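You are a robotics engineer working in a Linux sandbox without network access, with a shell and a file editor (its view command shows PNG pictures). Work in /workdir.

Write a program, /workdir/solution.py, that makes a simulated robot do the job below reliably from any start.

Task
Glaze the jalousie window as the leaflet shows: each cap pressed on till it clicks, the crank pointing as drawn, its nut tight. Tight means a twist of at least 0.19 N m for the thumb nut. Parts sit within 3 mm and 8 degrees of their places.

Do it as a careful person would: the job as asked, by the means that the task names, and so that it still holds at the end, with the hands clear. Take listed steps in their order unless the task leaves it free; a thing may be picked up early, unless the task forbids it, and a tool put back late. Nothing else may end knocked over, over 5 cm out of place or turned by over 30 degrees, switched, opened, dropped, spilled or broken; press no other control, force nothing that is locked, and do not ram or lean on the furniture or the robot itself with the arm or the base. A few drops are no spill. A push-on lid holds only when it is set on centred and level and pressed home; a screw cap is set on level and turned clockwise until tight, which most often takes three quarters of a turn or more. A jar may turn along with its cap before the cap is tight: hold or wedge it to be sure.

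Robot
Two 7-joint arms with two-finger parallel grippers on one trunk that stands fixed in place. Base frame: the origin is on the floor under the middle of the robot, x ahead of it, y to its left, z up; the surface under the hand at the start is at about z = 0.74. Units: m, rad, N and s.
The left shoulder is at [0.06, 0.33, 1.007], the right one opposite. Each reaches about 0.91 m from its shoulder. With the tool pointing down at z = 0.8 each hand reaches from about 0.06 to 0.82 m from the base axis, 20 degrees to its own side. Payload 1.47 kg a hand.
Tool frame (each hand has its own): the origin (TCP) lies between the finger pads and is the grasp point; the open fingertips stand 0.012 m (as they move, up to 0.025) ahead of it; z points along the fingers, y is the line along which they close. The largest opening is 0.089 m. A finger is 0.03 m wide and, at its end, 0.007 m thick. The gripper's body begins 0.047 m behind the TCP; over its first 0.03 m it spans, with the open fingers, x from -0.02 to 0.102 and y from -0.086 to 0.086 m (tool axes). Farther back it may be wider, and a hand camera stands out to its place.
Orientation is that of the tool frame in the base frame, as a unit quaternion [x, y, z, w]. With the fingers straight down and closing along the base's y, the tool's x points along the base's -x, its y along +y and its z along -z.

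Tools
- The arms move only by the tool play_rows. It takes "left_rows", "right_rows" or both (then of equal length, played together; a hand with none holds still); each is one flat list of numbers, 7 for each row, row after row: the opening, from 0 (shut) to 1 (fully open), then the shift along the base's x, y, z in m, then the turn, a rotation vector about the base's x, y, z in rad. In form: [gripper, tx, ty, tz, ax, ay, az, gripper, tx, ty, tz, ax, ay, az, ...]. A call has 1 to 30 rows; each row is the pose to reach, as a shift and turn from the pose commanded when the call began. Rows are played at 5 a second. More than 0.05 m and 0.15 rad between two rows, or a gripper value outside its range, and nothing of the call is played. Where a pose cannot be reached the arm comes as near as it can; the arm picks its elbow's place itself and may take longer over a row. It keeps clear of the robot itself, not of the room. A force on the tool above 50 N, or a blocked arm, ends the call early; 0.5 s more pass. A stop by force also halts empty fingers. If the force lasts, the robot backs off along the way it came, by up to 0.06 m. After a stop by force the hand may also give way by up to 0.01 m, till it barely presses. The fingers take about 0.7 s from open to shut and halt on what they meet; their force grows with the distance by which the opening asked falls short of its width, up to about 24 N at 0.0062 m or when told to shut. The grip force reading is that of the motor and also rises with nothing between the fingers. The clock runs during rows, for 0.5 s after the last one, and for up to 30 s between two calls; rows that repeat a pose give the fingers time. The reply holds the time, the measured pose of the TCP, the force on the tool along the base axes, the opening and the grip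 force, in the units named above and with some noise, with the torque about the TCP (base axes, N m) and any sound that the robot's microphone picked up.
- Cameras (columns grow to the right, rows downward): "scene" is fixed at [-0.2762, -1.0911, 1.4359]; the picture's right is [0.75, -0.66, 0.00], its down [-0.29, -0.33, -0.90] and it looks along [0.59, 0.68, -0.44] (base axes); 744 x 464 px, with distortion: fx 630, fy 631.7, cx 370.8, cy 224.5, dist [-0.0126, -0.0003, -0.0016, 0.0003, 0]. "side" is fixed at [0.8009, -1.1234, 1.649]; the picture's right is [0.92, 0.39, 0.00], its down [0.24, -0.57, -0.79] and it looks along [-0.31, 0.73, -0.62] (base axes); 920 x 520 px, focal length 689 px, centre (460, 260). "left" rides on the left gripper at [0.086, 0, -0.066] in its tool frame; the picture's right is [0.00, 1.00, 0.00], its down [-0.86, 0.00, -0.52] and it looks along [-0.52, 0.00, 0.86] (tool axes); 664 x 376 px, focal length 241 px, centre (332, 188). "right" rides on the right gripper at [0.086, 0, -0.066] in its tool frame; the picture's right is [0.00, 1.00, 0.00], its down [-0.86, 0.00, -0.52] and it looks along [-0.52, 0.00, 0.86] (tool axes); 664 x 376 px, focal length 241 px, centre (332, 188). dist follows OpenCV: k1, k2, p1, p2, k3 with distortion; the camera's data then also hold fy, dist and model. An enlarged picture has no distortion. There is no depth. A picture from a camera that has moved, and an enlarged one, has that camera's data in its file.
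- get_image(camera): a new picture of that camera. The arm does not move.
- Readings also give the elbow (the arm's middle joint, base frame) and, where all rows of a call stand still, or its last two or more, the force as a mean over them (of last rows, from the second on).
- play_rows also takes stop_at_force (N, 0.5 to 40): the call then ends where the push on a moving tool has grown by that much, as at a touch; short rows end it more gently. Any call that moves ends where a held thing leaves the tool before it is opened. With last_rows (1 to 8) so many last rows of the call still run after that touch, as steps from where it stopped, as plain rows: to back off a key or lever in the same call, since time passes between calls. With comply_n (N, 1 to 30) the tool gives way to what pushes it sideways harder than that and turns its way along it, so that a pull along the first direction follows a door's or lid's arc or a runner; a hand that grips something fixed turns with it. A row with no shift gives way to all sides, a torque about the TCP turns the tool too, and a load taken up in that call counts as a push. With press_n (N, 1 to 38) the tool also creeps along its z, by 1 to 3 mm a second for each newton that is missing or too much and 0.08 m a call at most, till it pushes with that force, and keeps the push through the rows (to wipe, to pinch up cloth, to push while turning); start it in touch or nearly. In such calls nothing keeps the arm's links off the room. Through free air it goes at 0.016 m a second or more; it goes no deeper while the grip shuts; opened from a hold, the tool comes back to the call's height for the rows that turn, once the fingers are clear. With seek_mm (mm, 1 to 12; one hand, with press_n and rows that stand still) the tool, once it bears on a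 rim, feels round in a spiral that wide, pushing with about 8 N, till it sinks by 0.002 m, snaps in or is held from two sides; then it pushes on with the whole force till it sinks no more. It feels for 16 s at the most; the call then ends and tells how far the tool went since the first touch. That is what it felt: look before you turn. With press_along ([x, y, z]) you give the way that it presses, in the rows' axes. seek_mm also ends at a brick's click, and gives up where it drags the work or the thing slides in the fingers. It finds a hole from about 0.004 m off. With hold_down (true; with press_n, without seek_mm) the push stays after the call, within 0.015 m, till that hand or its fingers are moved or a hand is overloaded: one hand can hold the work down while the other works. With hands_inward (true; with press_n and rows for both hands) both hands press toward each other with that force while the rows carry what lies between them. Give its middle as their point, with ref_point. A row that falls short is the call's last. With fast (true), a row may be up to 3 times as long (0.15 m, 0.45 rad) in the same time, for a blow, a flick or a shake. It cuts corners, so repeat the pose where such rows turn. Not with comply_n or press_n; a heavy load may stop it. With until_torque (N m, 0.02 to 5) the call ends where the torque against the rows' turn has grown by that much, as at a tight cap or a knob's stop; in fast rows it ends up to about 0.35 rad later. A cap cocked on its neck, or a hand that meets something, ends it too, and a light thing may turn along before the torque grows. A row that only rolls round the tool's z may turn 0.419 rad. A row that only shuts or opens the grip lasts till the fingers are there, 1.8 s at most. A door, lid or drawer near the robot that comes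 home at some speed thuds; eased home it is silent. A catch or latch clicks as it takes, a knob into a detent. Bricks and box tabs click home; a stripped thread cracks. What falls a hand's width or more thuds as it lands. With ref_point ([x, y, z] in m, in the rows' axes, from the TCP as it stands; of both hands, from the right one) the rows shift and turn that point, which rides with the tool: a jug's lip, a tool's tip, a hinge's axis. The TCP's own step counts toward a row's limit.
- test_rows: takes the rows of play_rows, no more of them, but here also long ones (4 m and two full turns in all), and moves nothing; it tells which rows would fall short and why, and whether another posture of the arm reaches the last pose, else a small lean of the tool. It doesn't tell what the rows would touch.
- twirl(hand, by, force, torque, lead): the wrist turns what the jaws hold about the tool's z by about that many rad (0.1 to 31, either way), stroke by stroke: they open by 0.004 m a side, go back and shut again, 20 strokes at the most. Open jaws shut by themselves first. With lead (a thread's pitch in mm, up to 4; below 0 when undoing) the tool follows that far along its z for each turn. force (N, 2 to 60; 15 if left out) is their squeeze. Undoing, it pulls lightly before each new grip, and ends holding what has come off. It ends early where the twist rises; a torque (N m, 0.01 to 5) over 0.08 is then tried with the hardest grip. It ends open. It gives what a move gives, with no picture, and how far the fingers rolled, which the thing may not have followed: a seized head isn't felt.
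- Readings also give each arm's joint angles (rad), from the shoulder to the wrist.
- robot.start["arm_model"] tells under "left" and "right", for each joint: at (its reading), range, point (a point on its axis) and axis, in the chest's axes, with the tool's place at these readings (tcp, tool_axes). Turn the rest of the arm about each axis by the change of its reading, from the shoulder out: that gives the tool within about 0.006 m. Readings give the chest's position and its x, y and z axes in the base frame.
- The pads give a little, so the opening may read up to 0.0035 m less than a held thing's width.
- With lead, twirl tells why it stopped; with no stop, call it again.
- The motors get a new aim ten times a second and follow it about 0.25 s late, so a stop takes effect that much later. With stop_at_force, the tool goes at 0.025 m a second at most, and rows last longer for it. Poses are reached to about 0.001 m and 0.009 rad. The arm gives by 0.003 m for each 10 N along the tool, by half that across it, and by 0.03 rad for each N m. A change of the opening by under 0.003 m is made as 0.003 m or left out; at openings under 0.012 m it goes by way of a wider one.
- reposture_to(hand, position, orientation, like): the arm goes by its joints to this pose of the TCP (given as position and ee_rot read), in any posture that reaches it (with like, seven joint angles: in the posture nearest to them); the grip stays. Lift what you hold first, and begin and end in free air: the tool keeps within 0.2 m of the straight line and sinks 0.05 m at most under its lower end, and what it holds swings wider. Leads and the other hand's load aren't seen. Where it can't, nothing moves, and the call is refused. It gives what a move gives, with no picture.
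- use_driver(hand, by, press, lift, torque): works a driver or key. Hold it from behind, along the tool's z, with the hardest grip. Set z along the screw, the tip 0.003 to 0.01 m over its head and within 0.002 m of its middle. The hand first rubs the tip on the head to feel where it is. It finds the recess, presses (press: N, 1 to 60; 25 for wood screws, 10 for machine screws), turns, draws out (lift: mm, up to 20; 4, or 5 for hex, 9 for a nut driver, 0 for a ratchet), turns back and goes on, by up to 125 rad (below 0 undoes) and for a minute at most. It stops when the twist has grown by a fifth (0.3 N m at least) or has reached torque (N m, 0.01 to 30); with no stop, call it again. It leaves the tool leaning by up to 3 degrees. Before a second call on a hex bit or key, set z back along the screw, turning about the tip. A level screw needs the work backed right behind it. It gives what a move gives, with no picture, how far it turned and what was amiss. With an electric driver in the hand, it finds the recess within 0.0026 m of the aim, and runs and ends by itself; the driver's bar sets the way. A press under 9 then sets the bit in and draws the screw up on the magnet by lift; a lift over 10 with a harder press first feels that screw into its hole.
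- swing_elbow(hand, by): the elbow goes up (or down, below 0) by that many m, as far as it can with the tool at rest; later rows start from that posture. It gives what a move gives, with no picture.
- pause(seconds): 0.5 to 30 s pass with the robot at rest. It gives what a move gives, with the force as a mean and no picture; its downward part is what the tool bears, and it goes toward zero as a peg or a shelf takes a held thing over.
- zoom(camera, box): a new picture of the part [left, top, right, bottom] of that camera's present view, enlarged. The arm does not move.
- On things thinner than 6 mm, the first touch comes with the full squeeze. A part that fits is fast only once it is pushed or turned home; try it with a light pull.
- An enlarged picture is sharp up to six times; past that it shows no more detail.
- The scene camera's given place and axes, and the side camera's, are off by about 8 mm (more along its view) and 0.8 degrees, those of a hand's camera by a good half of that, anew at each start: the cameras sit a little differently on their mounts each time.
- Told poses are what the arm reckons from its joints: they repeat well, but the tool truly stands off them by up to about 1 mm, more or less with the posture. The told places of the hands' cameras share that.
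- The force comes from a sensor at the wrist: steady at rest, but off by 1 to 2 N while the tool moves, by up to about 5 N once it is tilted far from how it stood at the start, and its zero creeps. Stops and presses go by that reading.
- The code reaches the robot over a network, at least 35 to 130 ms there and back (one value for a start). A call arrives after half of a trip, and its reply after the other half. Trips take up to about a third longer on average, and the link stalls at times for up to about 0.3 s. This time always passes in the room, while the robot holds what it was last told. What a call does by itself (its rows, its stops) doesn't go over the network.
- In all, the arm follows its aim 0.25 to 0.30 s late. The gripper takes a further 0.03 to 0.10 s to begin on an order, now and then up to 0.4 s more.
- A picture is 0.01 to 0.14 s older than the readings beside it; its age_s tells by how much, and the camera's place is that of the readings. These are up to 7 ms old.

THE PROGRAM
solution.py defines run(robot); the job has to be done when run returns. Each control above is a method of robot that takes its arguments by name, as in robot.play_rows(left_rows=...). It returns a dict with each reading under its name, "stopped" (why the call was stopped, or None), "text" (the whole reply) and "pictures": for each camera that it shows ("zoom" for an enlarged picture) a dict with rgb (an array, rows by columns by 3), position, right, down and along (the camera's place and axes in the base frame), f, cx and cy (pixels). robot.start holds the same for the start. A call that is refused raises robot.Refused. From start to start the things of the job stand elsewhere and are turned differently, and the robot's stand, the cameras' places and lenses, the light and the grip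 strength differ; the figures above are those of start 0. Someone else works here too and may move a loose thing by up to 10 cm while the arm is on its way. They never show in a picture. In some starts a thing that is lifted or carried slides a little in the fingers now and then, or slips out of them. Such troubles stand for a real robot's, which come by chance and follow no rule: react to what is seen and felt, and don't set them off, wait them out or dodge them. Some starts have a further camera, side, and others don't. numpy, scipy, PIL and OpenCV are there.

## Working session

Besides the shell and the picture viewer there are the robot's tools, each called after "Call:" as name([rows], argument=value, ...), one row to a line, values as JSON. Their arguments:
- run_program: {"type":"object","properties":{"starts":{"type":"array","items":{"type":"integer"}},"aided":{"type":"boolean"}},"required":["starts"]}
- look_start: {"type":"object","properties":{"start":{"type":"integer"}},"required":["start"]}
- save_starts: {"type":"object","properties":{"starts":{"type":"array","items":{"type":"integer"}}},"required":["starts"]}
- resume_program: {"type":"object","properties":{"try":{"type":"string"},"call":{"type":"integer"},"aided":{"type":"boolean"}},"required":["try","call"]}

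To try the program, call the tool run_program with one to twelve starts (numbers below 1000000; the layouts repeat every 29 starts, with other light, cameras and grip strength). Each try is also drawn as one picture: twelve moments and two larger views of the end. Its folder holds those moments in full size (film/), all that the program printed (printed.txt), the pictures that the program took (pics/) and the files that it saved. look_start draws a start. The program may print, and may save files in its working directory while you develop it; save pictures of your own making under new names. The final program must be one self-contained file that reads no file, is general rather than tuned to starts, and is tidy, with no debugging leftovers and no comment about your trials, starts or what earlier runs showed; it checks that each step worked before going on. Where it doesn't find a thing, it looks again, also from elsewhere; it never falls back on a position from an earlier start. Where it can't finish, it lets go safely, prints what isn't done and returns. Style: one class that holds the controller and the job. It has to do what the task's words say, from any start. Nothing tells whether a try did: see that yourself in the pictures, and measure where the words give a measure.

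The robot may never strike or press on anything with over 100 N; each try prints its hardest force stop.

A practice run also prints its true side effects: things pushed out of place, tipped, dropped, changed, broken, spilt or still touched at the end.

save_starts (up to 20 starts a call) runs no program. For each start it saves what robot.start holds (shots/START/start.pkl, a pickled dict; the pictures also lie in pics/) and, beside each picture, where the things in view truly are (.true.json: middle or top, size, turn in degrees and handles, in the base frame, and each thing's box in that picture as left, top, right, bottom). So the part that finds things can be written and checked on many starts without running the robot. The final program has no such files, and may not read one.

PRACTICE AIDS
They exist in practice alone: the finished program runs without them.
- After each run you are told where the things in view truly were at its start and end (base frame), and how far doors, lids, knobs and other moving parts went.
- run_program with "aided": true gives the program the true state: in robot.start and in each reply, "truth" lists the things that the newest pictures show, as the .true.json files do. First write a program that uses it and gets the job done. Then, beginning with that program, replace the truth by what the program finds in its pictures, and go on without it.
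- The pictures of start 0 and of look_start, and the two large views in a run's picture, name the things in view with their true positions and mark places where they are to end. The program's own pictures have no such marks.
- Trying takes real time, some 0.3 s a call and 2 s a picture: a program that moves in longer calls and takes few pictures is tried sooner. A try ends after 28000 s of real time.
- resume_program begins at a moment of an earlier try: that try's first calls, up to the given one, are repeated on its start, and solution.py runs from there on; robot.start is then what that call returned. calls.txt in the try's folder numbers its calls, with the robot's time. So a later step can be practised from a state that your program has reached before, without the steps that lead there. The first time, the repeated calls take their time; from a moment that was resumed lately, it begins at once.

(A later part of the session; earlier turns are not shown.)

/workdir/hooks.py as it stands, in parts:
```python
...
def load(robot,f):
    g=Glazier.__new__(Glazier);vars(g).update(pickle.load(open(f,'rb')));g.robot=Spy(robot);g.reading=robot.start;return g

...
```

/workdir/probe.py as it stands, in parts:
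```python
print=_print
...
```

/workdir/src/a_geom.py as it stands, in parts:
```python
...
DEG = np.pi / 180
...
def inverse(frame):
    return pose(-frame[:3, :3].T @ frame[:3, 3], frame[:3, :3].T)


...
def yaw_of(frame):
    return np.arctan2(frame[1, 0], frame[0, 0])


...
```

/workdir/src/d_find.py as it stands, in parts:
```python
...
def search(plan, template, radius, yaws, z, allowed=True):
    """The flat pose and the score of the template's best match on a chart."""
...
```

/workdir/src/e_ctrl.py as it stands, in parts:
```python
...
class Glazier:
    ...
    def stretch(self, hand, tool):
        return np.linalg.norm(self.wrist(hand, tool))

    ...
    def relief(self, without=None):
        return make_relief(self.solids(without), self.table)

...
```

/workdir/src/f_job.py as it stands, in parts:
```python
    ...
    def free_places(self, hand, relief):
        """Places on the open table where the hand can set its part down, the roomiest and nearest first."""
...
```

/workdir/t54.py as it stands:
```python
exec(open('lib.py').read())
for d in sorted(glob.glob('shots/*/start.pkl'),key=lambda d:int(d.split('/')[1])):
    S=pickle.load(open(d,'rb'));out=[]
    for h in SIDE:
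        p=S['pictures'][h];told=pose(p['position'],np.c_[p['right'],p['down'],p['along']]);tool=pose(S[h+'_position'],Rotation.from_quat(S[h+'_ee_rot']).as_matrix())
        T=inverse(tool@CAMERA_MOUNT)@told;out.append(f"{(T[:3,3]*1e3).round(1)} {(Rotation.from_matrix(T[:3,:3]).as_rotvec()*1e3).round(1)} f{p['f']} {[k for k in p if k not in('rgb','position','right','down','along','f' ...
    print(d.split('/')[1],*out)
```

```bash
cd /workdir; export OMP_NUM_THREADS=1 OPENBLAS_NUM_THREADS=1; python3 t54.py; cat hooks.py; cat lib.py; cat full.py; cat probe.py
```

```text
0 [-0.4 -0.5 -0. ] [1.8 1.3 0.4] f241.4 [] [0.5 0.2 0.1] [0.6 0.8 0.6] f241.4 []
1 [-0.7 -0.3  0.4] [-0.5  1.   0.3] f241.4 [] [ 0.2 -0.4 -0.4] [ 0.9  1.5 -0.8] f241.4 []
2 [ 0.4 -0.3  0.1] [-1.4 -1.   1. ] f241.4 [] [0.  0.2 0.1] [-2.  -1.3  1.2] f241.4 []
3 [0.2 0.3 0.5] [ 0.1 -0.8  2.2] f241.4 [] [-0.3  0.1  0.1] [-0.6 -1.2  1.5] f241.4 []
4 [-0.8 -0.1  0.3] [ 0.1 -0.3  0.3] f241.4 [] [ 0.2 -0.1 -0.4] [-1.5  1.5 -0.7] f241.4 []
5 [-0.5 -0.4  0.1] [ 0.4 -1.  -0.3] f241.4 [] [ 0.3 -0.2 -0.2] [ 0.8 -1.2 -0.8] f241.4 []
6 [0.3 0.2 0.1] [-0.3  1.2  0.1] f241.4 [] [-0.5  0.2 -0.1] [1.1 0.9 0.9] f241.4 []
7 [-0.2  0.3  0.7] [-0.8  1.6  0.6] f241.4 [] [-0.2 -0.3 -0.3] [-0.7  0.8  1.8] f241.4 []
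8 [-0.8 -0.   0.3] [ 0.5 -1.6 -0.2] f241.4 [] [ 0.1 -0.2 -0.1] [ 1.2 -1.3  0.1] f241.4 []
9 [ 0.1 -0.8 -0.2] [-1.3 -1.5 -0.3] f241.4 [] [ 0.1  0.3 -0.3] [ 0.7 -1.9 -2.2] f241.4 []
10 [ 0.7 -0.3  0.1] [0.2 1.2 3.6] f241.4 [] [0.  0.2 0.1] [0.8 1.6 3.4] f241.4 []
11 [-0.7 -0.5  0.3] [ 0.6 -1.4 -1.1] f241.4 [] [ 0.3  0.1 -0.5] [ 1.4 -0.9 -1.1] f241.4 []
12 [0.2 0.5 0.4] [-1.3  1.2 -0.3] f241.4 [] [-0.5  0.  -0.2] [-2.5  0.6  0.3] f241.4 []
13 [0.6 0.6 0.6] [ 0.4  0.  -0.5] f241.4 [] [-0.6 -0.1  0.1] [ 0.2 -0.  -1. ] f241.4 []
14 [-0.5  0.1  0.2] [-0.9  1.7  1.1] f241.4 [] [-0.2 -0.4 -0.5] [-1.1  2.1  0.2] f241.4 []
117 [-0.6  0.3  0.3] [-0.2  0.1 -0.5] f241.4 [] [ 0.4 -0.2 -0.3] [-1.1 -0.  -1.5] f241.4 []
119 [0.  0.4 6.2] [-0.1 -0.6  0.1] f241.4 [] [-0.4 -0.3 -0.7] [-0.4  0.3  0.6] f241.4 []
124 [ 0.  -0.8 -0.1] [-0.6  1.7 -0.3] f241.4 [] [0.3 0.2 0. ] [-1.2  1.1 -0.4] f241.4 []
125 [ 0.4 -0.5  7.7] [ 0.2 -0.7 -1. ] f241.4 [] [ 0.3  0.4 -0. ] [-0.2 -0.8 -0. ] f241.4 []
126 [ 0.3 -0.8 -0.2] [ 0.2  1.3 -0.5] f241.4 [] [ 0.   0.5 -0.2] [0.1 2.  0.5] f241.4 []
149 [-0.8 -0.4  6.9] [-0.4  0.1  0.6] f241.4 [] [ 0.5  0.  -0.2] [ 0.5 -0.3  1.4] f241.4 []


# ================= development hooks
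import os,time,pickle,sys,traceback
np.set_printoptions(precision=1,suppress=True,linewidth=200)
DEV=Record(n=0,t0=time.time(),views=[],g=None,calls=0,verbose=False)
def mm(T): return np.r_[T[:3,3]*1e3,Rotation.from_matrix(T[:3,:3]).as_rotvec()/DEG].round(1)
def dump(v): return dict(rgb=cv2.imencode('.png',v.rgb)[1],told=v.told,camera=v.camera,f=v.f,centre=v.centre,opening=v.opening)
def show(v,items,tag):
    im=(255*(v.rgb[...,::-1]/255.)**.7).astype('uint8').copy()
    for m,T,*scr in items:
        for u in project(v,apply(T,m.points[visible(v,m,T,*scr)])): cv2.circle(im,tuple((u*16).astype(int)),12,(0,0,255),-1,cv2.LINE_AA,4)
    cv2.putText(im,tag,(4,16),0,.55,(255,255,0),2);DEV.n+=1;os.makedirs('fit',exist_ok=True);cv2.imwrite(f'fit/{DEV.n:03d}.jpg',im);return DEV.n
class Spy:
    def __init__(s,r): s.r=r;s.start=r.start;s.Refused=r.Refused
    def __getattr__(s,n):
        def call(**k):
            o=getattr(s.r,n)(**k);DEV.calls+=1
            if n=='test_rows':
                if 'every row is in reach' not in o['text']: print(f'   [{DEV.calls}] test:',o['text'][:200])
            elif n not in('zoom','get_image'):
                if n=='reposture_to': print(f'   [{DEV.calls}] REPOSTURE',o[k['hand']+'_joint angles'])
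                snd=[l for l in o['text'].split('\n') if any(w in l.lower() for w in('sound','click','thud','heard','crack','short'))]
                if o.get('stopped') or snd or DEV.verbose or n=='twirl': print(f'   [{DEV.calls}] t={o.get("t")} {n}',{a:b for a,b in k.items() if 'rows' not in a},'STOP' if o.get('stopped') else '',o.get('stopped') or '',(o['text'] if DEV.verbose>1 or n=='twirl' else snd))
            return o
        return call
_recognise=recognise
def recognise(v,kind,spots,scr):
    t=time.time();r=_recognise(v,kind,spots,scr)
    n=show(v,[(SHAPES[kind],r.place,scr)] if r else [],f'{kind} {r and r.lie}')
    pickle.dump(dict(view=dump(v),kind=kind,spots=spots,screens=scr,vscreens=v.screens),open(f'fit/{n:03d}.pkl','wb'))
    print(f'   part#{n} {kind}',f'lie {r.lie} {mm(r.place)[[0,1,2]]} yaw {yaw_of(r.place@inverse(LIES[kind][r.lie].place))/DEG:.0f}' if r else f'none {mm(spots[0])[:2]}',f'{time.time()-t:.1f}s');return r
def save(g,name):
    pickle.dump({k:v for k,v in vars(g).items() if k not in('robot','reading')},open(f'{name}.pkl','wb'))
    print(f'== {name}: call {DEV.calls} t={g.reading["t"]:.0f} real={time.time()-DEV.t0:.0f}',flush=True)
def load(robot,f):
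    g=Glazier.__new__(Glazier);vars(g).update(pickle.load(open(f,'rb')));g.robot=Spy(robot);g.reading=robot.start;return g

_LOG=open('log.txt','w')
_print=print
def print(*a,**k): _print(*a,file=_LOG,flush=True)
_fit=fit
def fit(views,shape,place,sigmas,reaches,screens=(),tries=None,pivot=None):
    r=_fit(views,shape,place,sigmas,reaches,screens,tries,pivot);who=sys._getframe(1).f_code.co_name
    if who=='<genexpr>' and shape is SHAPES['slat']: who='side'
    if who not in('fit_lying','<genexpr>') or who=='fit_lying' and sys._getframe(2).f_code.co_name=='come_down':
        P=place if pivot is None else pivot
        n=show(views[-1],[(shape,r.place,screens)],f'{who} m{r.merit:.2f} n{r.seen}')
        print(f'   fit#{n} [{DEV.calls}] {who} m{r.merit:.2f} n{r.seen} d',mm(inverse(P)@r.place@inverse(place)@P))
        pickle.dump(dict(views=[dump(v) for v in views],place=place,found=r.place,pivot=pivot,screens=list(screens),vscreens=[v.screens for v in views]),open(f'fit/{n:03d}.pkl','wb'))
    return r
def desc(p):
    g=p.grasp;T=p.part.place@g.tool;return f"{p.part.kind} lie {p.part.lie} skew {g.skew/DEG:.0f} floor {g.floor*1e3:.0f} at {mm(p.part.place)[[0,1,5]]} {p.hand} cost {p.cost:.1f} pitch {g.pitch/DEG:.0f} slide {g.slide*1e3:.0f} w {g.width*1e3:.0f} open {p.opening*1e3:.0f} head {wrap(lean_and_spin(T[:3,:3])[1]+np.pi)/DEG:.0f}"
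_take=Glazier.take
def take(s,plan,ready=False):
    print(f' take [{DEV.calls}]','ready' if ready else 'any',desc(plan));_take(s,plan,ready);print('   lifted t=',s.reading['t'],round(s.opening(plan.hand)*1e3,1),s.reading[plan.hand+'_grasp_force'],s.reading[plan.hand+'_force'])
Glazier.take=take
def guarded(f):
    def run(robot):
        try: f(robot)
        except Exception: print(traceback.format_exc());_print(traceback.format_exc()[-300:])
        _print('real',round(time.time()-DEV.t0))
    return run
def truth(g,hand,*names):
    for t in g.robot.get_image(camera=hand).get('truth') or []:
        if any(n in t['name'] for n in names): print('   truth',t['name'],t['centre'],'yaw',t['yaw'],'tilt',t['tilt'],t['foot_top_z'])
_attempt=Glazier.attempt
def attempt(s,task,step):
    r=_attempt(s,task,step);save(s,task.replace(' ','_'));return r
Glazier.attempt=attempt
DEV.truth=None
_lower=Glazier.lower
def lower(s,hand,seat,height,force,step=.001):
    r=_lower(s,hand,seat,height,force,step)
    if s.load[hand].kind!='slat' or height<0 or r>height+.002: print(f'   [{DEV.calls}] lower to {height*1e3:.1f} f{force} -> {r*1e3:.1f}',mm(inverse(seat)@s.tool(hand)@s.load[hand].held),s.reading[hand+'_force'],'STOP' if s.reading['stopped'] else '')
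    return r
Glazier.lower=lower
_drag=Glazier.drag
def drag(s,plan):
    print(f' drag [{DEV.calls}]',plan.hand,plan.part.kind,mm(plan.part.place)[[0,1,5]],plan.way*1e3,round(plan.grasp.cost,2));_drag(s,plan)
Glazier.drag=drag
import glob,pickle,time,sys,re,os,json
exec(''.join(open(f).read() for f in sorted(glob.glob('/workdir/src/[a-f]_*.py'))))
np.set_printoptions(precision=2,suppress=True,linewidth=200);cv2.setNumThreads(1)
def undump(d,vs=None):
    rgb=cv2.imdecode(d['rgb'],1);tool=d['told']@inverse(CAMERA_MOUNT)
    return Record(rgb=rgb,smooth=cv2.GaussianBlur(np.sqrt(255.0*rgb.astype(np.float32)),(0,0),0.8),told=d['told'],camera=d['camera'],tool=tool,f=d['f'],centre=d['centre'],opening=d['opening'],screens=moved(tool,finger_solids(d['opening'],.003)) if vs is None else vs)
def raw(r,n): return pickle.load(open(f'/workdir/runs/{r}/fit/{n:03d}.pkl','rb'))
def get(r,n):
    D=raw(r,n);return Record(**{**D,'view':undump(D['view'],D['vscreens'])})
def wide(r,n):
    D=raw(r,n);return undump(D['views'][0],D['vscreens'][0])
@guarded
def run(robot):
    Glazier(Spy(robot)).glaze()
print=_print
def run(robot):
    g=Glazier(robot)
    def rel(h,R,p):
        told=pose(p['position'],Rotation.from_matrix(np.c_[p['right'],p['down'],p['along']]).as_matrix());tool=pose(R[h+'_position'],Rotation.from_quat(R[h+'_ee_rot']).as_matrix())
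        T=inverse(tool@CAMERA_MOUNT)@told;return f"{(T[:3,3]*1e3).round(1)} {(Rotation.from_matrix(T[:3,:3]).as_rotvec()*1e3).round(1)}"
    h='left'
    print('start',rel(h,robot.start,robot.start['pictures'][h]))
    for k,(p,z) in enumerate((((.55,.45),.47),((.5,.3),.33))):
        g.travel(h,g.overhead(h,p,z))
        o=robot.get_image(camera=h)
        if not k: print(list(o),list(g.reading.get('pictures') or {}))
        print('moved',rel(h,g.reading,o['pictures'][h]),rel(h,o,o['pictures'][h]) if h+'_position' in o else '')
        for _ in range(2):
            g.reading=robot.pause(seconds=.5);o=robot.get_image(camera=h);print('pause',rel(h,g.reading,o['pictures'][h]),rel(h,o,o['pictures'][h]) if h+'_position' in o else '')
```

```bash
cd /workdir; cp -r src old/src_1225; grep -n "make_view" -r src *.py | grep -v solution.py | head -30; cat runs/049_start117/log.txt | grep -v "fit#" | tail -70 | cut -c1-230
```

```text
src/e_ctrl.py:212:        return make_view(picture, self.mount_error[hand], self.opening(hand))
src/c_fit.py:5:def make_view(picture, mount_error, opening=None):
dev.py:14:    t=d['told'];return make_view(dict(rgb=d['rgb'],position=t[:3,3],right=t[:3,0],down=t[:3,1],along=t[:3,2],f=d['f'],cx=d['centre'][0]+.5,cy=d['centre'][1]+.5),k,d['opening'])
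fitdim.py:22:    views=[make_view(loadpic(f),k) for f in files]
fitparts.py:17:    views=[make_view(loadpic(f),k) for f,_ in obs];e=np.zeros((len(obs),4))
t1.py:7:        w=make_view(loadpic(f),k);d=unit(w.camera[:3,:3]@[*((np.array([u,v])-w.centre)/w.f),1])
t2.py:6:k=np.array([-.0032,0,0,0,0,0.]);views=[make_view(loadpic(f),k) for f in files]
t3.py:9:    vs=[make_view(st['pictures'][c],np.zeros(6)) for c in st['pictures']]
t38.py:10:        out[h]=Record(fingers=[make_view(pic(f),np.zeros(6),o) for f,o in zip(zs,(0.035,.0888,.0888))],wide=[make_view(pic(f),np.zeros(6),.0888) for f in w])
t43.py:6:v=make_view(dict(J,rgb=rgb),G['mount_error']['left'],0.021)
t44.py:10:        v=make_view(dict(J,rgb=cv2.imread(j[:-4]+'png')[...,::-1]),G['mount_error']['left'],0.021)
t46.py:15:        v=make_view(dict(J,rgb=cv2.imread(j[:-4]+'png')[...,::-1]),G['mount_error']['left'],0.021)
t6.py:14:        j['rgb']=cv2.imread(f)[...,::-1];v=make_view(j,g.mount_error['left'],.0888);h=find_holder(v,g.frame,HOLDER_SLOTS)
   part#60 crank lie 0 [491.5 204.1 739.4] yaw 173 30.2s
   part#61 nut lie 0 [ 299.9 -235.6  739.4] yaw -2 6.8s
   part#62 cap lie 0 [ 682.9 -249.1  739.4] yaw 69 12.3s
   part#63 cap lie 0 [ 308.2 -156.1  739.4] yaw 145 11.5s
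   part#64 cap lie 0 [503.9  81.5 739.4] yaw 161 11.6s
   part#65 cap lie 0 [ 584.5 -181.2  739.4] yaw 87 11.9s
   part#66 cap lie 0 [410.5 -23.8 739.4] yaw 63 4.7s
   part#67 cap lie 0 [ 440.9 -219.9  739.4] yaw 83 13.1s
   part#68 cap lie 0 [ 660.9 -294.3  739.4] yaw 146 10.7s
   part#69 cap lie 0 [566.7  -1.3 739.4] yaw 1 4.2s
 take [53] any cap lie 0 skew 0 floor 4 at [566.7  -1.3   1.1] right cost 2.2 pitch 0 slide 4 w 20 open 34 head 1
   lifted t= 92.4 20.1 27.4 [0.5, 0.1, 0.0]
   [65] t=100.6 play_rows {'stop_at_force': 2.5} STOP stopped in row 22 (right hand): the force on the tool changed by as much as was asked; the commanded pose now lies on the row's line, as far along as the tool got []
   [65] lower to -8.0 f2.5 -> -0.1 [-0.1  0.5 -0.1 -0.1 -0.   0.1] [0.2, 0.1, -0.2] STOP
   part#72 cap lie 0 [ 379.4 -114.7  739.4] yaw 0 8.0s
 take [72] any crank lie 0 skew 0 floor 2 at [491.5 204.1 173.5] right cost 2.6 pitch 40 slide 0 w 24 open 38 head -7
   lifted t= 118.0 22.1 27.7 [0.2, 0.5, -0.9]
   [82] t=128.9 play_rows {'stop_at_force': 2.5} STOP stopped in row 23 (right hand): the force on the tool changed by as much as was asked; the commanded pose now lies on the row's line, as far along as the tool got []
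   [82] lower to -8.0 f2.5 -> 0.5 [-0.6  0.1  0.5 -0.2  0.  -0. ] [0.5, -0.4, 0.5] STOP
   [87] REPOSTURE [-0.009, -0.445, -0.195, 2.225, -0.024, 1.011, -0.192]
   part#75 crank lie 0 [ 441.5 -140.4  739.5] yaw -30 12.6s
 take [91] any cap lie 0 skew 0 floor 4 at [410.5 -23.8  63.2] right cost 2.8 pitch -10 slide 4 w 20 open 34 head 63
   lifted t= 160.5 20.1 27.6 [0.3, 0.0, -0.1]
   [103] t=169.1 play_rows {'stop_at_force': 2.5} STOP stopped in row 22 (right hand): the force on the tool changed by as much as was asked; the commanded pose now lies on the row's line, as far along as the tool got []
   [103] lower to -8.0 f2.5 -> 0.4 [ 0.4  0.4  0.4  0.1  0.1 -0.1] [0.0, 0.0, 0.4] STOP
   part#78 cap lie 0 [ 380.3 -175.4  739.4] yaw -0 4.4s
 drag [110] right cap [503.9  81.5 160.7] [-38.9 -38.9   0. ] 0.7
   part#81 cap lie 1 [495.5  60.  749.4] yaw -31 7.1s
 drag [122] right cap [495.5  60.  -24.1] [-21.  -50.8   0. ] 0.35
   [133] REPOSTURE [-0.014, -0.443, -0.194, 2.225, -0.016, 1.009, -0.194]
   part#84 cap lie 1 [479.4  20.4 749.4] yaw -26 7.3s
 take [137] any cap lie 1 skew 0 floor 0 at [479.4  20.4 -20.6] left cost -1.8 pitch -14 slide 0 w 23 open 37 head -116
   lifted t= 241.6 23.1 27.6 [-0.2, 0.2, -0.7]
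   [149] test: left hand would fall short: row 13, 14 (row 13: the arm would meet the other arm; short by 0.034 m and 0.0 rad; another posture of the arm reaches the last pose)
   [151] REPOSTURE [-0.007, -0.445, -0.199, 2.224, -0.017, 1.012, -0.199]
   [152] t=250.9 play_rows {'fast': True}   ['left hand out of reach, approached as far as the arm can: row 15 (row 15: the arm would meet the other arm; short by 0.016 m and 0.0 rad)']
clearing the frame: the left hand does not reach where it should
   [154] test: left hand would fall short: row 3, 4 (row 3: the arm would meet the other arm; short by 0.036 m and 0.0 rad; another posture of the arm reaches the last pose)
   [156] REPOSTURE [-0.01, -0.443, -0.197, 2.224, -0.017, 1.012, -0.197]
   [157] t=262.1 play_rows {'fast': True}   ['left hand out of reach, approached as far as the arm can: row 15 (row 15: the arm would meet the other arm; short by 0.014 m and 0.0 rad)']
clearing the frame: the left hand does not reach where it should
   [159] test: left hand would fall short: row 3, 4 (row 3: the arm would meet the other arm; short by 0.035 m and 0.0 rad; another posture of the arm reaches the last pose)
   [161] REPOSTURE [-0.003, -0.445, -0.204, 2.224, -0.017, 1.012, -0.195]
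   [162] t=272.7 play_rows {'fast': True}   ['left hand out of reach, approached as far as the arm can: row 15 (row 15: the arm would meet the other arm; short by 0.014 m and 0.0 rad)']
clearing the frame: the left hand does not reach where it should
   [164] test: left hand would fall short: row 3, 4 (row 3: the arm would meet the other arm; short by 0.035 m and 0.0 rad; another posture of the arm reaches the last pose)
   [166] REPOSTURE [-0.009, -0.443, -0.195, 2.224, -0.021, 1.014, -0.194]
   [167] t=283.4 play_rows {'fast': True}   ['left hand out of reach, approached as far as the arm can: row 15 (row 15: the arm would meet the other arm; short by 0.014 m and 0.0 rad)']
clearing the frame: the left hand does not reach where it should
   [169] test: left hand would fall short: row 3, 4 (row 3: the arm would meet the other arm; short by 0.035 m and 0.0 rad; another posture of the arm reaches the last pose)
   [171] REPOSTURE [-0.012, -0.443, -0.194, 2.225, -0.019, 1.009, -0.194]
   [172] t=295.5 play_rows {'fast': True}   ['left hand out of reach, approached as far as the arm can: row 15 (row 15: the arm would meet the other arm; short by 0.013 m and 0.0 rad)']
clearing the frame: the left hand does not reach where it should
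   [174] test: left hand would fall short: row 3, 4 (row 3: the arm would meet the other arm; short by 0.035 m and 0.0 rad; another posture of the arm reaches the last pose)
   [176] REPOSTURE [-0.012, -0.445, -0.195, 2.225, -0.019, 1.009, -0.195]
   [177] t=306.4 play_rows {'fast': True}   ['left hand out of reach, approached as far as the arm can: row 15 (row 15: the arm would meet the other arm; short by 0.016 m and 0.0 rad)']
clearing the frame: the left hand does not reach where it should
   [179] test: left hand would fall short: row 3, 4 (row 3: the arm would meet the other arm; short by 0.034 m and 0.0 rad; another posture of the arm reaches the last pose)
   [181] REPOSTURE [-0.007, -0.443, -0.201, 2.224, -0.019, 1.009, -0.195]
   [182] t=318.4 play_rows {'fast': True}   ['left hand out of reach, approached as far as the arm can: row 15 (row 15: the arm would meet the other arm; short by 0.013 m and 0.0 rad)']
clearing the frame: the left hand does not reach where it should
   [184] test: left hand would fall short: row 3, 4 (row 3: the arm would meet the other arm; short by 0.035 m and 0.0 rad; another posture of the arm reaches the last pose)
   [186] REPOSTURE [-0.01, -0.445, -0.195, 2.227, -0.017, 1.007, -0.192]
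   [187] t=329.7 play_rows {'fast': True}   ['left hand out of reach, approached as far as the arm can: row 15 (row 15: the arm would meet the other arm; short by 0.014 m and 0.0 rad)']
clearing the frame: the left hand does not reach where it should
== clearing_the_frame: call 187 t=330 real=635
Not done: clearing the frame, slat 1, slat 2, slat 3, slat 4, far cap 1, far cap 2, far cap 3, far cap 4, near cap 1, near cap 2, near cap 3, near cap 4, the crank, the thumb nut
```

```bash
cd /workdir; cat src/d_find.py; cat smoke.py | head -80
```

```text
# ---------------------------------------------------------------- finding things

CELL = 0.002
CHART = np.mgrid[0.1:1.15:CELL, -0.9:0.9:CELL].transpose(1, 2, 0)


def chart(view, image, z):
    """The image as seen from straight above, for things at the level z; zero outside the picture."""
    pixels = project(view, np.dstack([CHART, np.full(CHART.shape[:2], z)])).astype(np.float32)
    return cv2.remap(image.astype(np.float32), pixels[..., 0], pixels[..., 1], cv2.INTER_LINEAR)


def outline(view, solids, grow=0):
    """The pixels that the solids cover."""
    mask = np.zeros(view.rgb.shape[:2], np.uint8)
    for s in solids:
        corners = np.clip(project(view, corners_of([s])), -2e4, 2e4)
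        cv2.fillConvexPoly(mask, cv2.convexHull(np.round(corners).astype(np.int32)), 1)
    return cv2.dilate(mask, np.ones((2 * grow + 1, 2 * grow + 1), np.uint8)) > 0


def yellowness(view):
    """1 on the table, in light or shade; 0 on grey, black and white things; about 2 on brass."""
    blue = cv2.GaussianBlur(np.log((view.rgb[..., 2] + 3.0) / (view.rgb[..., 0] + 3.0)), (0, 0), 0.7)
    bare = (blue < -0.5) & (view.rgb[..., 0] > 90)
    return blue / (np.median(blue[bare]) if bare.any() else -1.0)


def greyness(view, glare=False):
    """From 0 to 1; with glare, what is bright enough to be washed-out brass does not count as grey."""
    return np.clip((0.85 - yellowness(view)) / 0.4, 0, 1) * (view.rgb[..., 0] < 222 if glare else 1)


def contrast_template(inside, around):
    return inside / inside.sum() - around / around.sum()


def search(plan, template, radius, yaws, z, allowed=True):
    """The flat pose and the score of the template's best match on a chart."""
    x, y = np.mgrid[-int(radius / CELL):int(radius / CELL) + 1, -int(radius / CELL):int(radius / CELL) + 1] * CELL
    best = Record(merit=-np.inf)
    for yaw in yaws:
        kernel = template(x * np.cos(yaw) + y * np.sin(yaw), y * np.cos(yaw) - x * np.sin(yaw))
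        scores = cv2.filter2D(plan, -1, kernel.astype(np.float32), borderType=cv2.BORDER_CONSTANT) * allowed
        if scores.max() > best.merit:
            best = Record(place=flat(*CHART[np.unravel_index(scores.argmax(), scores.shape)], z, yaw), merit=scores.max())
    return best


def zone(origin, xs, ys):
    """The chart's cells within these ranges of origin's axes."""
    x, y = ((CHART - origin[:2, 3]) @ origin[:2, :2]).transpose(2, 0, 1)
    return (x > xs[0]) & (x < xs[1]) & (y > ys[0]) & (y < ys[1])


def find_frame(views, table):
    """The frame's place, roughly: a grey ring on the table."""
    def ring(x, y):
        off = np.maximum(abs(x) - 0.124, abs(y) - 0.211)
        return contrast_template(abs(off) < 0.008, abs(abs(off) - 0.022) < 0.008)

    plan = sum(chart(v, greyness(v) * (v.rgb.max(2) > 50), table + 0.0443) for v in views) / len(views)
    return search(plan, ring, 0.3, np.arange(-20, 21, 2) * DEG, table)


def find_leaflet(view, frame):
    """The middle of the leaflet's foot: the near edge of a white board behind the frame."""
    def foot(x, y):
        board = (x > 0) & (x < 0.016)
        return (contrast_template(board & (abs(y) < 0.21), (x < 0) & (x > -0.016) & (abs(y) < 0.21))
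                + contrast_template(board & (abs(abs(y) - 0.19) < 0.02), board & (abs(abs(y) - 0.23) < 0.02))) / 2

    white = greyness(view) * (view.rgb.max(2) > 90) * ~outline(view, moved(frame, FRAME_BULK), 2)
    return search(chart(view, white, frame[2, 3]), foot, 0.26, yaw_of(frame) + np.arange(-20, 21, 1.5) * DEG, frame[2, 3],
                  zone(frame, (0.15, 0.45), (-0.25, 0.25)))


def find_holder(view, frame, offsets, expected):
    """The holder's place, be it the expected one or not, from the slats that stand at these offsets in it."""
    def tops(x, y):
        off = np.min([abs(y - offset) for offset in offsets], 0)
        edges = (off < 0.0045) & (abs(x) < 0.11)
        return contrast_template(edges, (abs(x) < 0.14) & (off < 0.012) & ~edges)

    bulk = moved(frame, FRAME_BULK)
    slope = np.linalg.norm(np.concatenate([cv2.Sobel(view.smooth, -1, *axis) for axis in ((1, 0), (0, 1))], 2), axis=2) / 8
    plan = chart(view, slope / (slope + 8) * ~outline(view, [*bulk, *view.screens], 2), frame[2, 3] + SLAT_REST + SLAT_HEIGHT)
    allowed = zone(frame, (-0.2, 0.3), (0.2, 0.65)) & table_top(view, frame[2, 3])
    guesses = [expected]
    for _ in range(3):
        rough = search(plan, tops, 0.17, np.arange(-70, 70, 2.5) * DEG, frame[2, 3], allowed).place
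        guesses += [rough @ shift(x, y) for x, y in product((-0.012, 0, 0.012), (-0.04, 0, 0.04))]
        allowed &= ~zone(rough, (-0.25, 0.25), (-0.05, 0.05))
    row = model([s for y in offsets for s in moved(shift(0, y, SLAT_REST), SHAPES["slat"].solids)], 0.0004, most=20)
    fits = [fit([view], row, guess, [0.01, 0.005, 0.0005, 0, 0, 0.03], (0.008, 0.004, 0.002),
                [*bulk, *moved(guess, [HOLDER])], grid([0.006, 0.004, 0, 0, 0, 0.025], 5)) for guess in guesses]
    for found in fits:
        found.colours = [slat_colour(view, found.place @ shift(0, y, SLAT_REST)) for y in offsets]
    return max(fits, key=lambda found: found.merit - found.colours.count(None))


def slat_colour(view, place):
    """Green or frosted, by the slat's top face; None if the table shows there."""
    pixels = project(view, apply(place, [(x, 0, SLAT_HEIGHT) for x in np.linspace(-0.1, 0.1, 21)]))
    u, v = np.round(pixels[in_picture(view, pixels)]).astype(int).T
    if len(u) < 5 or np.percentile(greyness(view)[v, u], 10) < 0.5:
        return None
    red, green, _ = np.median(view.rgb[v, u], 0)
    return "green" if green > 1.1 * red else "frosted"


def table_top(view, table):
    """The chart's cells that lie on the table as far as this picture shows it."""
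    bare = chart(view, (greyness(view) == 0) & (view.rgb[..., 0] > 110), table) > 0.5
    count, labels, stats, _ = cv2.connectedComponentsWithStats(cv2.erode(bare.astype(np.uint8), np.ones((9, 9))))
    top = np.zeros(bare.shape, np.uint8)
    wide = np.isin(labels, 1 + np.flatnonzero(stats[1:, cv2.CC_STAT_AREA] > 2500))
    if wide.any():
        cv2.fillConvexPoly(top, cv2.convexHull(cv2.findNonZero(wide.astype(np.uint8))), 1)
    return top > 0


def spot_parts(view, table, hidden):
    """Rough places of small parts on the table, outside the hidden pixels: a list of (kind, flat poses to try)."""
    def disc(plan, radius):
        n = int(radius / CELL)
        kernel = (np.hypot(*np.mgrid[-n:n + 1, -n:n + 1]) <= radius / CELL).astype(np.float32)
        return cv2.filter2D(plan, -1, kernel / kernel.sum())

    clear = chart(view, ~hidden, table + 0.013) * table_top(view, table + 0.013)
    grey = chart(view, greyness(view), table + 0.013) * clear
    light = chart(view, np.log(view.rgb[..., 0] + 10.0), table + 0.013)
    spots = []
    count, labels = cv2.connectedComponents((disc(grey, 0.0045) > 0.6).astype(np.uint8))
    for label in range(1, count):
        cells = CHART[labels == label]
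        middle = cells.mean(0)
        axis = np.linalg.eigh((cells - middle).T @ (cells - middle))[1][:, 1]
        if 0.05 < np.ptp(cells @ axis) < 0.14:
            hubs = [flat(*middle + way * (((cells - middle) @ way).min() + 0.011), table, np.arctan2(way[1], way[0]))
                    for way in (axis, -axis)]
            spots.append(("crank", [hub @ shift(*off) for hub in hubs
                                    for off in ((0, 0), (0, -0.01), (0, 0.01), (-0.013, 0), (0.013, 0))]))
    ring = (abs(np.hypot(*np.mgrid[-4:5, -4:5]) - 3.6) < 0.6).astype(np.uint8)
    holes = (cv2.erode(light, ring) - disc(light, 0.002)) * (disc(clear, 0.005) > 0.95)
    holes *= disc(chart(view, greyness(view, glare=True), table + 0.013) * clear, 0.012) < 0.3
    brass = disc(chart(view, yellowness(view) > 1.4, table + 0.013) * clear, 0.009)
    for kind, scores, most in (("nut", holes / 0.15, 2), ("nut", brass / 0.35, 2), ("cap", disc(grey, 0.0125) / 0.45, 14)):
        for _ in range(most):
            cell = np.unravel_index(scores.argmax(), scores.shape)
            if scores[cell] < 1:
                break
            spots.append((kind, [flat(*CHART[cell], table, 0)]))
            scores = scores * (np.linalg.norm(CHART - CHART[cell], axis=2) > 0.02)
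    return spots


def fit_lying(view, kind, place, screens):
    """Fits a part that lies on the table, from a rough place."""
    spin = 0.15 if kind == "crank" else 0.3
    return fit([view], SHAPES[kind], place, [0.01, 0.01, 0.0004, 0, 0, spin], (0.008, 0.003, 0.002, 0.0012), screens,
               grid([0.0064, 0.0064, 0, 0, 0, 0.6 * spin], 7), pose(apply(place, 0.007 * UP)))


def share_in_sight(view, kind, found):
    return found.seen / max(1, len(visible(Record(**{**vars(view), "screens": []}), SHAPES[kind], found.place)))


def underside_shows(view, kind, place, screens):
    """1 if the cap's mouth or the nut's boss shows where place has it, -1 if it should but does not, else 0."""
    probe = kind in UNDERSIDES and edge_probe(view, UNDERSIDES[kind], place, 0.001, screens)
    if not probe or unit(place[:3, 3] - view.camera[:3, 3]) @ place[:3, 2] < 0.2:
        return 0
    return 1 if np.percentile(probe.strength[:, 0], 25) > 0.45 else -1


def support(view, kind, place, screens):
    """Like a fit's merit, but lenient toward bevels, so that it falls only by the edges that are missing."""
    probe = edge_probe(view, SHAPES[kind], place, 0.003, screens)
    if probe is None:
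        return 0.0
    return (probe.strength / (1 + (probe.offsets / np.maximum(0.0008 * probe.scale[:, None], 0.6)) ** 2) ** 2).max(1).mean()


def fit_lies(view, kind, spots, screens):
    """Fits of the part at these flat poses in all its lies, the likeliest first."""
    fits = [Record(lie=index, **vars(fit_lying(view, kind, spot @ flat(0, 0, 0, yaw) @ rest.place, screens)))
            for (index, rest), spot in product(enumerate(LIES[kind]), spots) for yaw in rest.yaws]
    if kind == "crank":
        grey = greyness(view) * ~outline(view, [*screens, *view.screens])
        return sorted(fits, key=lambda f: -support(view, kind, f.place, screens)
                      * grey[outline(view, moved(f.place, SHAPES[kind].solids))].sum() ** 2)
    enough = max(1, *(found.seen for found in fits)) / 2
    return sorted(fits, key=lambda f: 0.06 * (lean_of(f.place) > 1) - support(view, kind, f.place, screens) * min(1, f.seen / enough))


def recognise(view, kind, spots, screens):
    """The part that lies at one of these flat poses, any way up; None if the picture shows no such part there."""
    fits = fit_lies(view, kind, spots, screens)
    if kind != "crank":
        fits = fit_lies(view, kind, [flat(*apply(fits[0].place, 0.007 * UP)[:2], spots[0][2, 3], 0)], screens)
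    best, reverse = fits[0], next(found for found in fits if found.place[:3, 2] @ fits[0].place[:3, 2] < -0.5)
    if kind == "cap" or lean_of(best.place) < 1:
        best = max(best, reverse, key=lambda found: underside_shows(view, kind, found.place, screens))
    pixels = outline(view, moved(best.place, SHAPES[kind].solids)) & ~outline(view, [*screens, *view.screens])
    if best.merit < (0.27 if kind == "cap" else 0.21) or share_in_sight(view, kind, best) < 0.6 or not pixels.any():
        return None
    if greyness(view, glare=True)[pixels].mean() < 0.3 if kind == "nut" else greyness(view)[pixels].mean() > 0.3:
        return Record(kind=kind, place=best.place, lie=best.lie)
"""Kinematic mock: runs the job's control flow with vision stubbed out."""
import sys,glob,pickle,traceback
exec(''.join(open(f).read() for f in sorted(glob.glob('/workdir/src/[a-f]_*.py'))))
exec(open('/workdir/t5.py').read().split("from truth import truth")[1].split("if __name__")[0].join(["from truth import truth",""]))
class Mock:
    Refused=RuntimeError
    def __init__(s,st): s.start=st;s.r={k:v for k,v in st.items()};s.r['text']='heard: snap';s.r['stopped']=None;s.n=0;s.w={}
    def play_rows(s,**k):
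        s.n+=1;s.r=dict(s.r);s.r['stopped']='the torque grew' if 'until_torque' in k else None
        for h in SIDE:
            if h+'_rows' in k:
                R=np.reshape(k[h+'_rows'],(-1,7));assert 1<=len(R)<=30,len(R);f=3 if k.get('fast') else 1
                d=np.diff(np.vstack([np.zeros(6),R[:,1:]]),axis=0);assert np.linalg.norm(d[:,:3],axis=1).max()<=.05*f,d
                s.r[h+'_position']=np.add(s.r[h+'_position'],R[-1,1:4]);s.r[h+'_ee_rot']=(Rotation.from_rotvec(R[-1,4:])*Rotation.from_quat(s.r[h+'_ee_rot'])).as_quat()
                s.r[h+'_grip_width']=max(R[-1,0]*WIDEST,s.w.get(h,0) if R[-1,0]==0 else 0)
                s.r[h+'_joint angles']=[0,0,0,0,0,0,G.wrist_roll(h,pose(s.r[h+'_position'],Rotation.from_quat(s.r[h+'_ee_rot']).as_matrix()))]
        return s.r
    def test_rows(s,**k): return dict(text='every row is in reach' if s.n%17 else 'no')
    def reposture_to(s,**k): return s.r
    def pause(s,**k): return s.r
    def get_image(s,camera,**k):
        T=G.tool(camera)@CAMERA_MOUNT;p=dict(rgb=np.zeros((376,664,3),'uint8'),position=T[:3,3],right=T[:3,0],down=T[:3,1],along=T[:3,2],f=241,cx=332,cy=188)
        return dict(pictures={camera:p,'zoom':p},text='')
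    zoom=get_image
def fit(views,shape,place,*a,**k): return Record(place=place,merit=.5,seen=500)
def share_in_sight(*a): return 1
_sd=Glazier.set_down
def sd(s,hand,seats=None):
    kind=s.load[hand].kind;pl=s.free_place(hand,seats);_sd(s,hand,seats);s.loose.append(Record(kind=kind,lie=0,place=pl));print('  set down',kind,hand,(inverse(s.frame)@pl)[:2,3])
Glazier.set_down=sd
def slat_colour(v,p): return next(x.colour for x in G.racked if distance(x.place,p)<.005)
_cd=Glazier.come_down
def cd(s,plan): s.robot.w[plan.hand]=getattr(plan.grasp,"width",0);return _cd(s,plan)
Glazier.come_down=cd
_ts=Glazier.take_slat
def ts(s,*a): s.robot.w['left']=.006;return _ts(s,*a)
Glazier.take_slat=ts
_dr=Glazier.drag
def dr(s,plan):
    _dr(s,plan);plan.part.place=shift(*plan.way)@plan.part.place;s.loose.append(plan.part);print('  drag',plan.part.kind)
Glazier.drag=dr
def lower(s,hand,seat,height,force,step=.001,_l=Glazier.lower): return _l(s,hand,seat,max(height,0),force,step)
Glazier.lower=lower
for n in map(int,sys.argv[1:]):
    g,F=world(n);G=Glazier(Mock(g.robot.start));G.frame,G.leaflet,G.loose=g.frame,g.leaflet,g.loose
    T=[t for t in truth(n) if t['name'].endswith('slat')];T.sort(key=lambda t:t['centre'][1])
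    G.holder=flat(*np.mean([t['centre'] for t in T],0)[:2],.74,(T[0]['yaw']+90)*DEG)
    G.racked=[Record(kind='slat',place=G.holder@shift(0,y,SLAT_REST),offset=y,colour=t['name'].split()[0]) for y,t in zip(HOLDER_SLOTS,T)]
    G.glaze();print(n,'calls',G.robot.n)
```

```bash
cd /workdir; ls runs/049_start117 runs/049_start117/film; sed -n 148,160p runs/049_start117/calls.txt | cut -c1-400
```

```text
runs/049_start117:
calls.txt
clearing_the_frame.pkl
film
film.png
fit
log.txt
pics
printed.txt
solution.py

runs/049_start117/film:
00_0s.png
01_20s.png
02_42s.png
03_73s.png
04_91s.png
05_110s.png
06_131s.png
07_160s.png
08_193s.png
09_245s.png
10_295s.png
11_344s.png
148 241.6 s play_rows
149 241.7 s test_rows
150 245.1 s play_rows
151 246.7 s reposture_to
152 250.9 s play_rows
153 252.4 s play_rows
154 252.5 s test_rows
155 256.1 s play_rows
156 257.7 s reposture_to
157 262.1 s play_rows
158 263.6 s play_rows
159 263.7 s test_rows
160 267.1 s play_rows
```

View /workdir/runs/049_start117/film/10_295s.png

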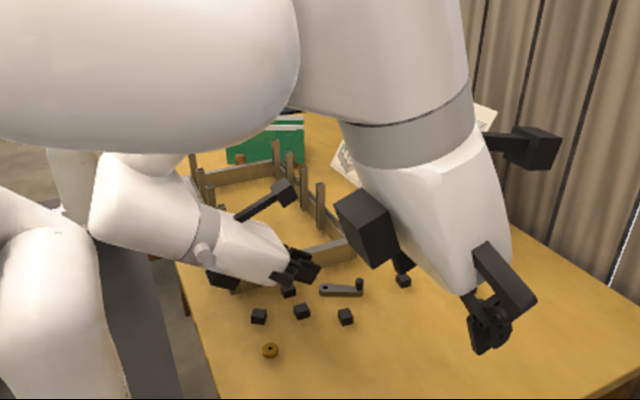

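```bash
cd /workdir; export OMP_NUM_THREADS=1 OPENBLAS_NUM_THREADS=1; cat > t55.py <<'E'
exec(open('lib.py').read())
S=pickle.load(open('shots/117/start.pkl','rb'))
g=Glazier.__new__(Glazier);vars(g).update(pickle.load(open('runs/049_start117/clearing_the_frame.pkl','rb')));g.reading=S
print(g.frame[:3,3],yaw_of(g.frame)/DEG,g.shoulder)
for pl in islice(g.free_places('left',g.relief()),12):
    T=pl@inverse(g.load['left'].held);print(T[:3,3],T[:3,2],T[:3,0],'wrist',T[:3,3]-.247*T[:3,2],g.stretch('left',T))
E
python3 t55.py
```

```text
[0.41 0.14 0.74] 0.16676573057564417 {'left': array([0.06, 0.33, 1.01]), 'right': array([ 0.06, -0.33,  1.01])}
[ 0.35 -0.23  0.77] [ 0.83 -0.01 -0.56] [0.56 0.   0.83] wrist [ 0.15 -0.23  0.91] 0.5051113333385073
[ 0.36 -0.25  0.77] [ 0.72  0.41 -0.56] [0.48 0.28 0.83] wrist [ 0.18 -0.35  0.91] 0.6222603852993872
[ 0.33 -0.23  0.77] [ 0.83 -0.01 -0.56] [0.56 0.   0.83] wrist [ 0.13 -0.23  0.91] 0.5019332980288418
[ 0.35 -0.25  0.77] [ 0.83 -0.01 -0.56] [0.56 0.   0.83] wrist [ 0.15 -0.25  0.91] 0.5244411360769439
[ 0.33 -0.25  0.77] [ 0.83 -0.01 -0.56] [0.56 0.   0.83] wrist [ 0.13 -0.25  0.91] 0.5213849672754466
[ 0.56 -0.13  0.77] [ 0.72  0.41 -0.56] [0.48 0.28 0.83] wrist [ 0.38 -0.23  0.91] 0.5747618499269154
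[ 0.5  -0.23  0.77] [ 0.72  0.41 -0.56] [0.48 0.28 0.83] wrist [ 0.32 -0.33  0.91] 0.6386310941231667
[ 0.39 -0.25  0.77] [-0.42 -0.72 -0.56] [-0.27 -0.49  0.83] wrist [ 0.5  -0.08  0.91] 0.5315954370714688
[ 0.35 -0.27  0.77] [ 0.83 -0.01 -0.56] [0.56 0.   0.83] wrist [ 0.15 -0.27  0.91] 0.5438190583633637
[ 0.33 -0.27  0.77] [ 0.83 -0.01 -0.56] [0.56 0.   0.83] wrist [ 0.13 -0.27  0.91] 0.5408760232387556
[ 0.38 -0.26  0.77] [-0.72 -0.41 -0.56] [-0.48 -0.28  0.83] wrist [ 0.56 -0.16  0.91] 0.6333938232286505
[ 0.37 -0.27  0.77] [ 0.83 -0.01 -0.56] [0.56 0.   0.83] wrist [ 0.17 -0.27  0.91] 0.547448858894592
```

```bash
cd /workdir; cat > t56.py <<'E'
import re,glob,numpy as np
R=[]
for f in glob.glob('runs/0[3-4]*/log.txt'):
    L=open(f).read().split('\n')
    for i,l in enumerate(L):
        m=re.search(r'take .* at \[\s*(\S+)\s+(\S+)\s+\S+\s*\] (\w+) cost \S+ pitch (\S+) .* head (\S+)',l)
        if m:
            x,y,p,h=[float(m[k]) for k in(1,2,4,5)];s=1 if m[3]=='left' else -1;p*=np.pi/180;h*=np.pi/180
            w=np.array([x,y])/1e3-.247*np.sin(p)*np.array([np.cos(h),np.sin(h)])
            ok=any('lifted' in k for k in L[i:i+8])
            R.append((np.hypot(w[0]-.06,w[1]+s*.33),w[0],s*w[1],m[3],ok,f))
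R.sort();print(len(R))
for r in R[:8]:print(r)
R.sort(key=lambda r:r[1])
for r in R[:12]:print(r)
E
python3 t56.py; grep -h "would meet\|would fall short" runs/0[3-4]*/log.txt | sed 's/.*(row [0-9]*: //; s/;.*//' | sort | uniq -c | sort -rn | head -20; grep -l "would meet" runs/0[3-4]*/log.txt
```

```text
1779
(np.float64(0.1859323590264581), np.float64(0.2376159886311619), np.float64(-0.2750145226835424), 'left', True, 'runs/044_start95/log.txt')
(np.float64(0.1860056454700852), np.float64(0.23781598863116193), np.float64(-0.2754145226835424), 'left', True, 'runs/040_start66/log.txt')
(np.float64(0.18702934977266575), np.float64(0.2385159886311619), np.float64(-0.27421452268354235), 'left', True, 'runs/049_start124/log.txt')
(np.float64(0.2153998950249777), np.float64(0.2506988746004708), np.float64(-0.22984485034265426), 'left', True, 'runs/044_start89/log.txt')
(np.float64(0.21586504022273384), np.float64(0.25006375530125297), np.float64(-0.22765995646303483), 'left', True, 'runs/036_start31/log.txt')
(np.float64(0.21591944531566493), np.float64(0.24996375530125298), np.float64(-0.22735995646303486), 'left', True, 'runs/049_start147/log.txt')
(np.float64(0.21696361031567646), np.float64(0.25066375530125296), np.float64(-0.22645995646303485), 'left', True, 'runs/040_start60/log.txt')
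(np.float64(0.217418234031148), np.float64(0.250963755301253), np.float64(-0.22605995646303484), 'left', True, 'runs/043_start60/log.txt')
(np.float64(0.3502764593524953), np.float64(0.21527314131613978), np.float64(-0.016019348426788642), 'left', True, 'runs/043_start60/log.txt')
(np.float64(0.34888889271743134), np.float64(0.21566709289863112), np.float64(-0.017764166614265324), 'left', True, 'runs/044_start89/log.txt')
(np.float64(0.34960461447969304), np.float64(0.2158670928986311), np.float64(-0.017064166614265325), 'left', True, 'runs/049_start147/log.txt')
(np.float64(0.34810313534699827), np.float64(0.21658621526510846), np.float64(-0.019103634586443402), 'left', True, 'runs/036_start31/log.txt')
(np.float64(0.3518389243725246), np.float64(0.21677314131613978), np.float64(-0.015019348426788641), 'left', True, 'runs/040_start60/log.txt')
(np.float64(0.35063125040403487), np.float64(0.21727314131613978), np.float64(-0.01661934842678864), 'left', True, 'runs/048_start118/log.txt')
(np.float64(0.5005129694438784), np.float64(0.2311084345244137), np.float64(0.14035639276630774), 'right', True, 'runs/034_start37/log.txt')
(np.float64(0.1859323590264581), np.float64(0.2376159886311619), np.float64(-0.2750145226835424), 'left', True, 'runs/044_start95/log.txt')
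(np.float64(0.1860056454700852), np.float64(0.23781598863116193), np.float64(-0.2754145226835424), 'left', True, 'runs/040_start66/log.txt')
(np.float64(0.18702934977266575), np.float64(0.2385159886311619), np.float64(-0.27421452268354235), 'left', True, 'runs/049_start124/log.txt')
(np.float64(0.2872640925967509), np.float64(0.24039887460047088), np.float64(-0.10644485034265427), 'left', True, 'runs/030_start30/log.txt')
(np.float64(0.2873119513966368), np.float64(0.24059887460047086), np.float64(-0.10654485034265426), 'left', True, 'runs/036_start30/log.txt')
     16 the arm would meet the other arm
     16 joint 1 at its end (1 is at the shoulder)
      8 joint 4 at its end (1 is at the shoulder)
      3 the arm is stretched
      2 joint 2, 4 at its end (1 is at the shoulder)
      1 the arm would meet the robot's body
runs/049_start117/log.txt
runs/049_start123/log.txt
```

```bash
cd /workdir; grep -B6 -A8 "would meet" runs/049_start123/log.txt | grep -v fit# | cut -c1-260
```

```text
   lifted t= 638.5 12.1 26.5 [0.6, -0.2, -0.8]
   [436] t=649.6 play_rows {'stop_at_force': 2.5} STOP stopped in row 22 (right hand): the force on the tool changed by as much as was asked; the commanded pose now lies on the row's line, as far along as the tool got []
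   [436] lower to -8.0 f2.5 -> 0.2 [ 0.1  0.1  0.2 -0.1  0.2 -0. ] [0.5, -0.3, -0.1] STOP
   part#418 crank lie 2 [ 397.  -283.8  751.5] yaw -30 5.2s
 take [443] any crank lie 2 skew 0 floor 0 at [ 397.  -283.8  -26.1] right cost -3.8 pitch 55 slide 0 w 15 open 29 head 60
   [444] test: right hand would fall short: row 2, 3, 4, 5, 6, 7, 8 (row 2: the arm would meet the robot's body; short by 0.043 m and 0.244 rad; another posture of the arm reaches the last pose)
   [446] REPOSTURE [-0.012, -0.445, -0.19, 2.225, -0.021, 1.011, -0.194]
   lifted t= 679.2 14.7 27.3 [0.1, -0.8, -1.0]
   [455] t=688.5 play_rows {'stop_at_force': 2.5} STOP stopped in row 23 (right hand): the force on the tool changed by as much as was asked; the commanded pose now lies on the row's line, as far along as the tool got []
   [455] lower to -8.0 f2.5 -> 0.5 [ 0.7  0.1  0.5 -0.3 -0.  -0.2] [0.4, -0.3, 0.1] STOP
   part#421 crank lie 0 [ 391.4 -270.5  739.5] yaw -7 5.5s
 take [462] ready crank lie 0 skew 0 floor 2 at [ 391.4 -270.5   -6.6] right cost 2.0 pitch 10 slide 0 w 24 open 38 head -7
```

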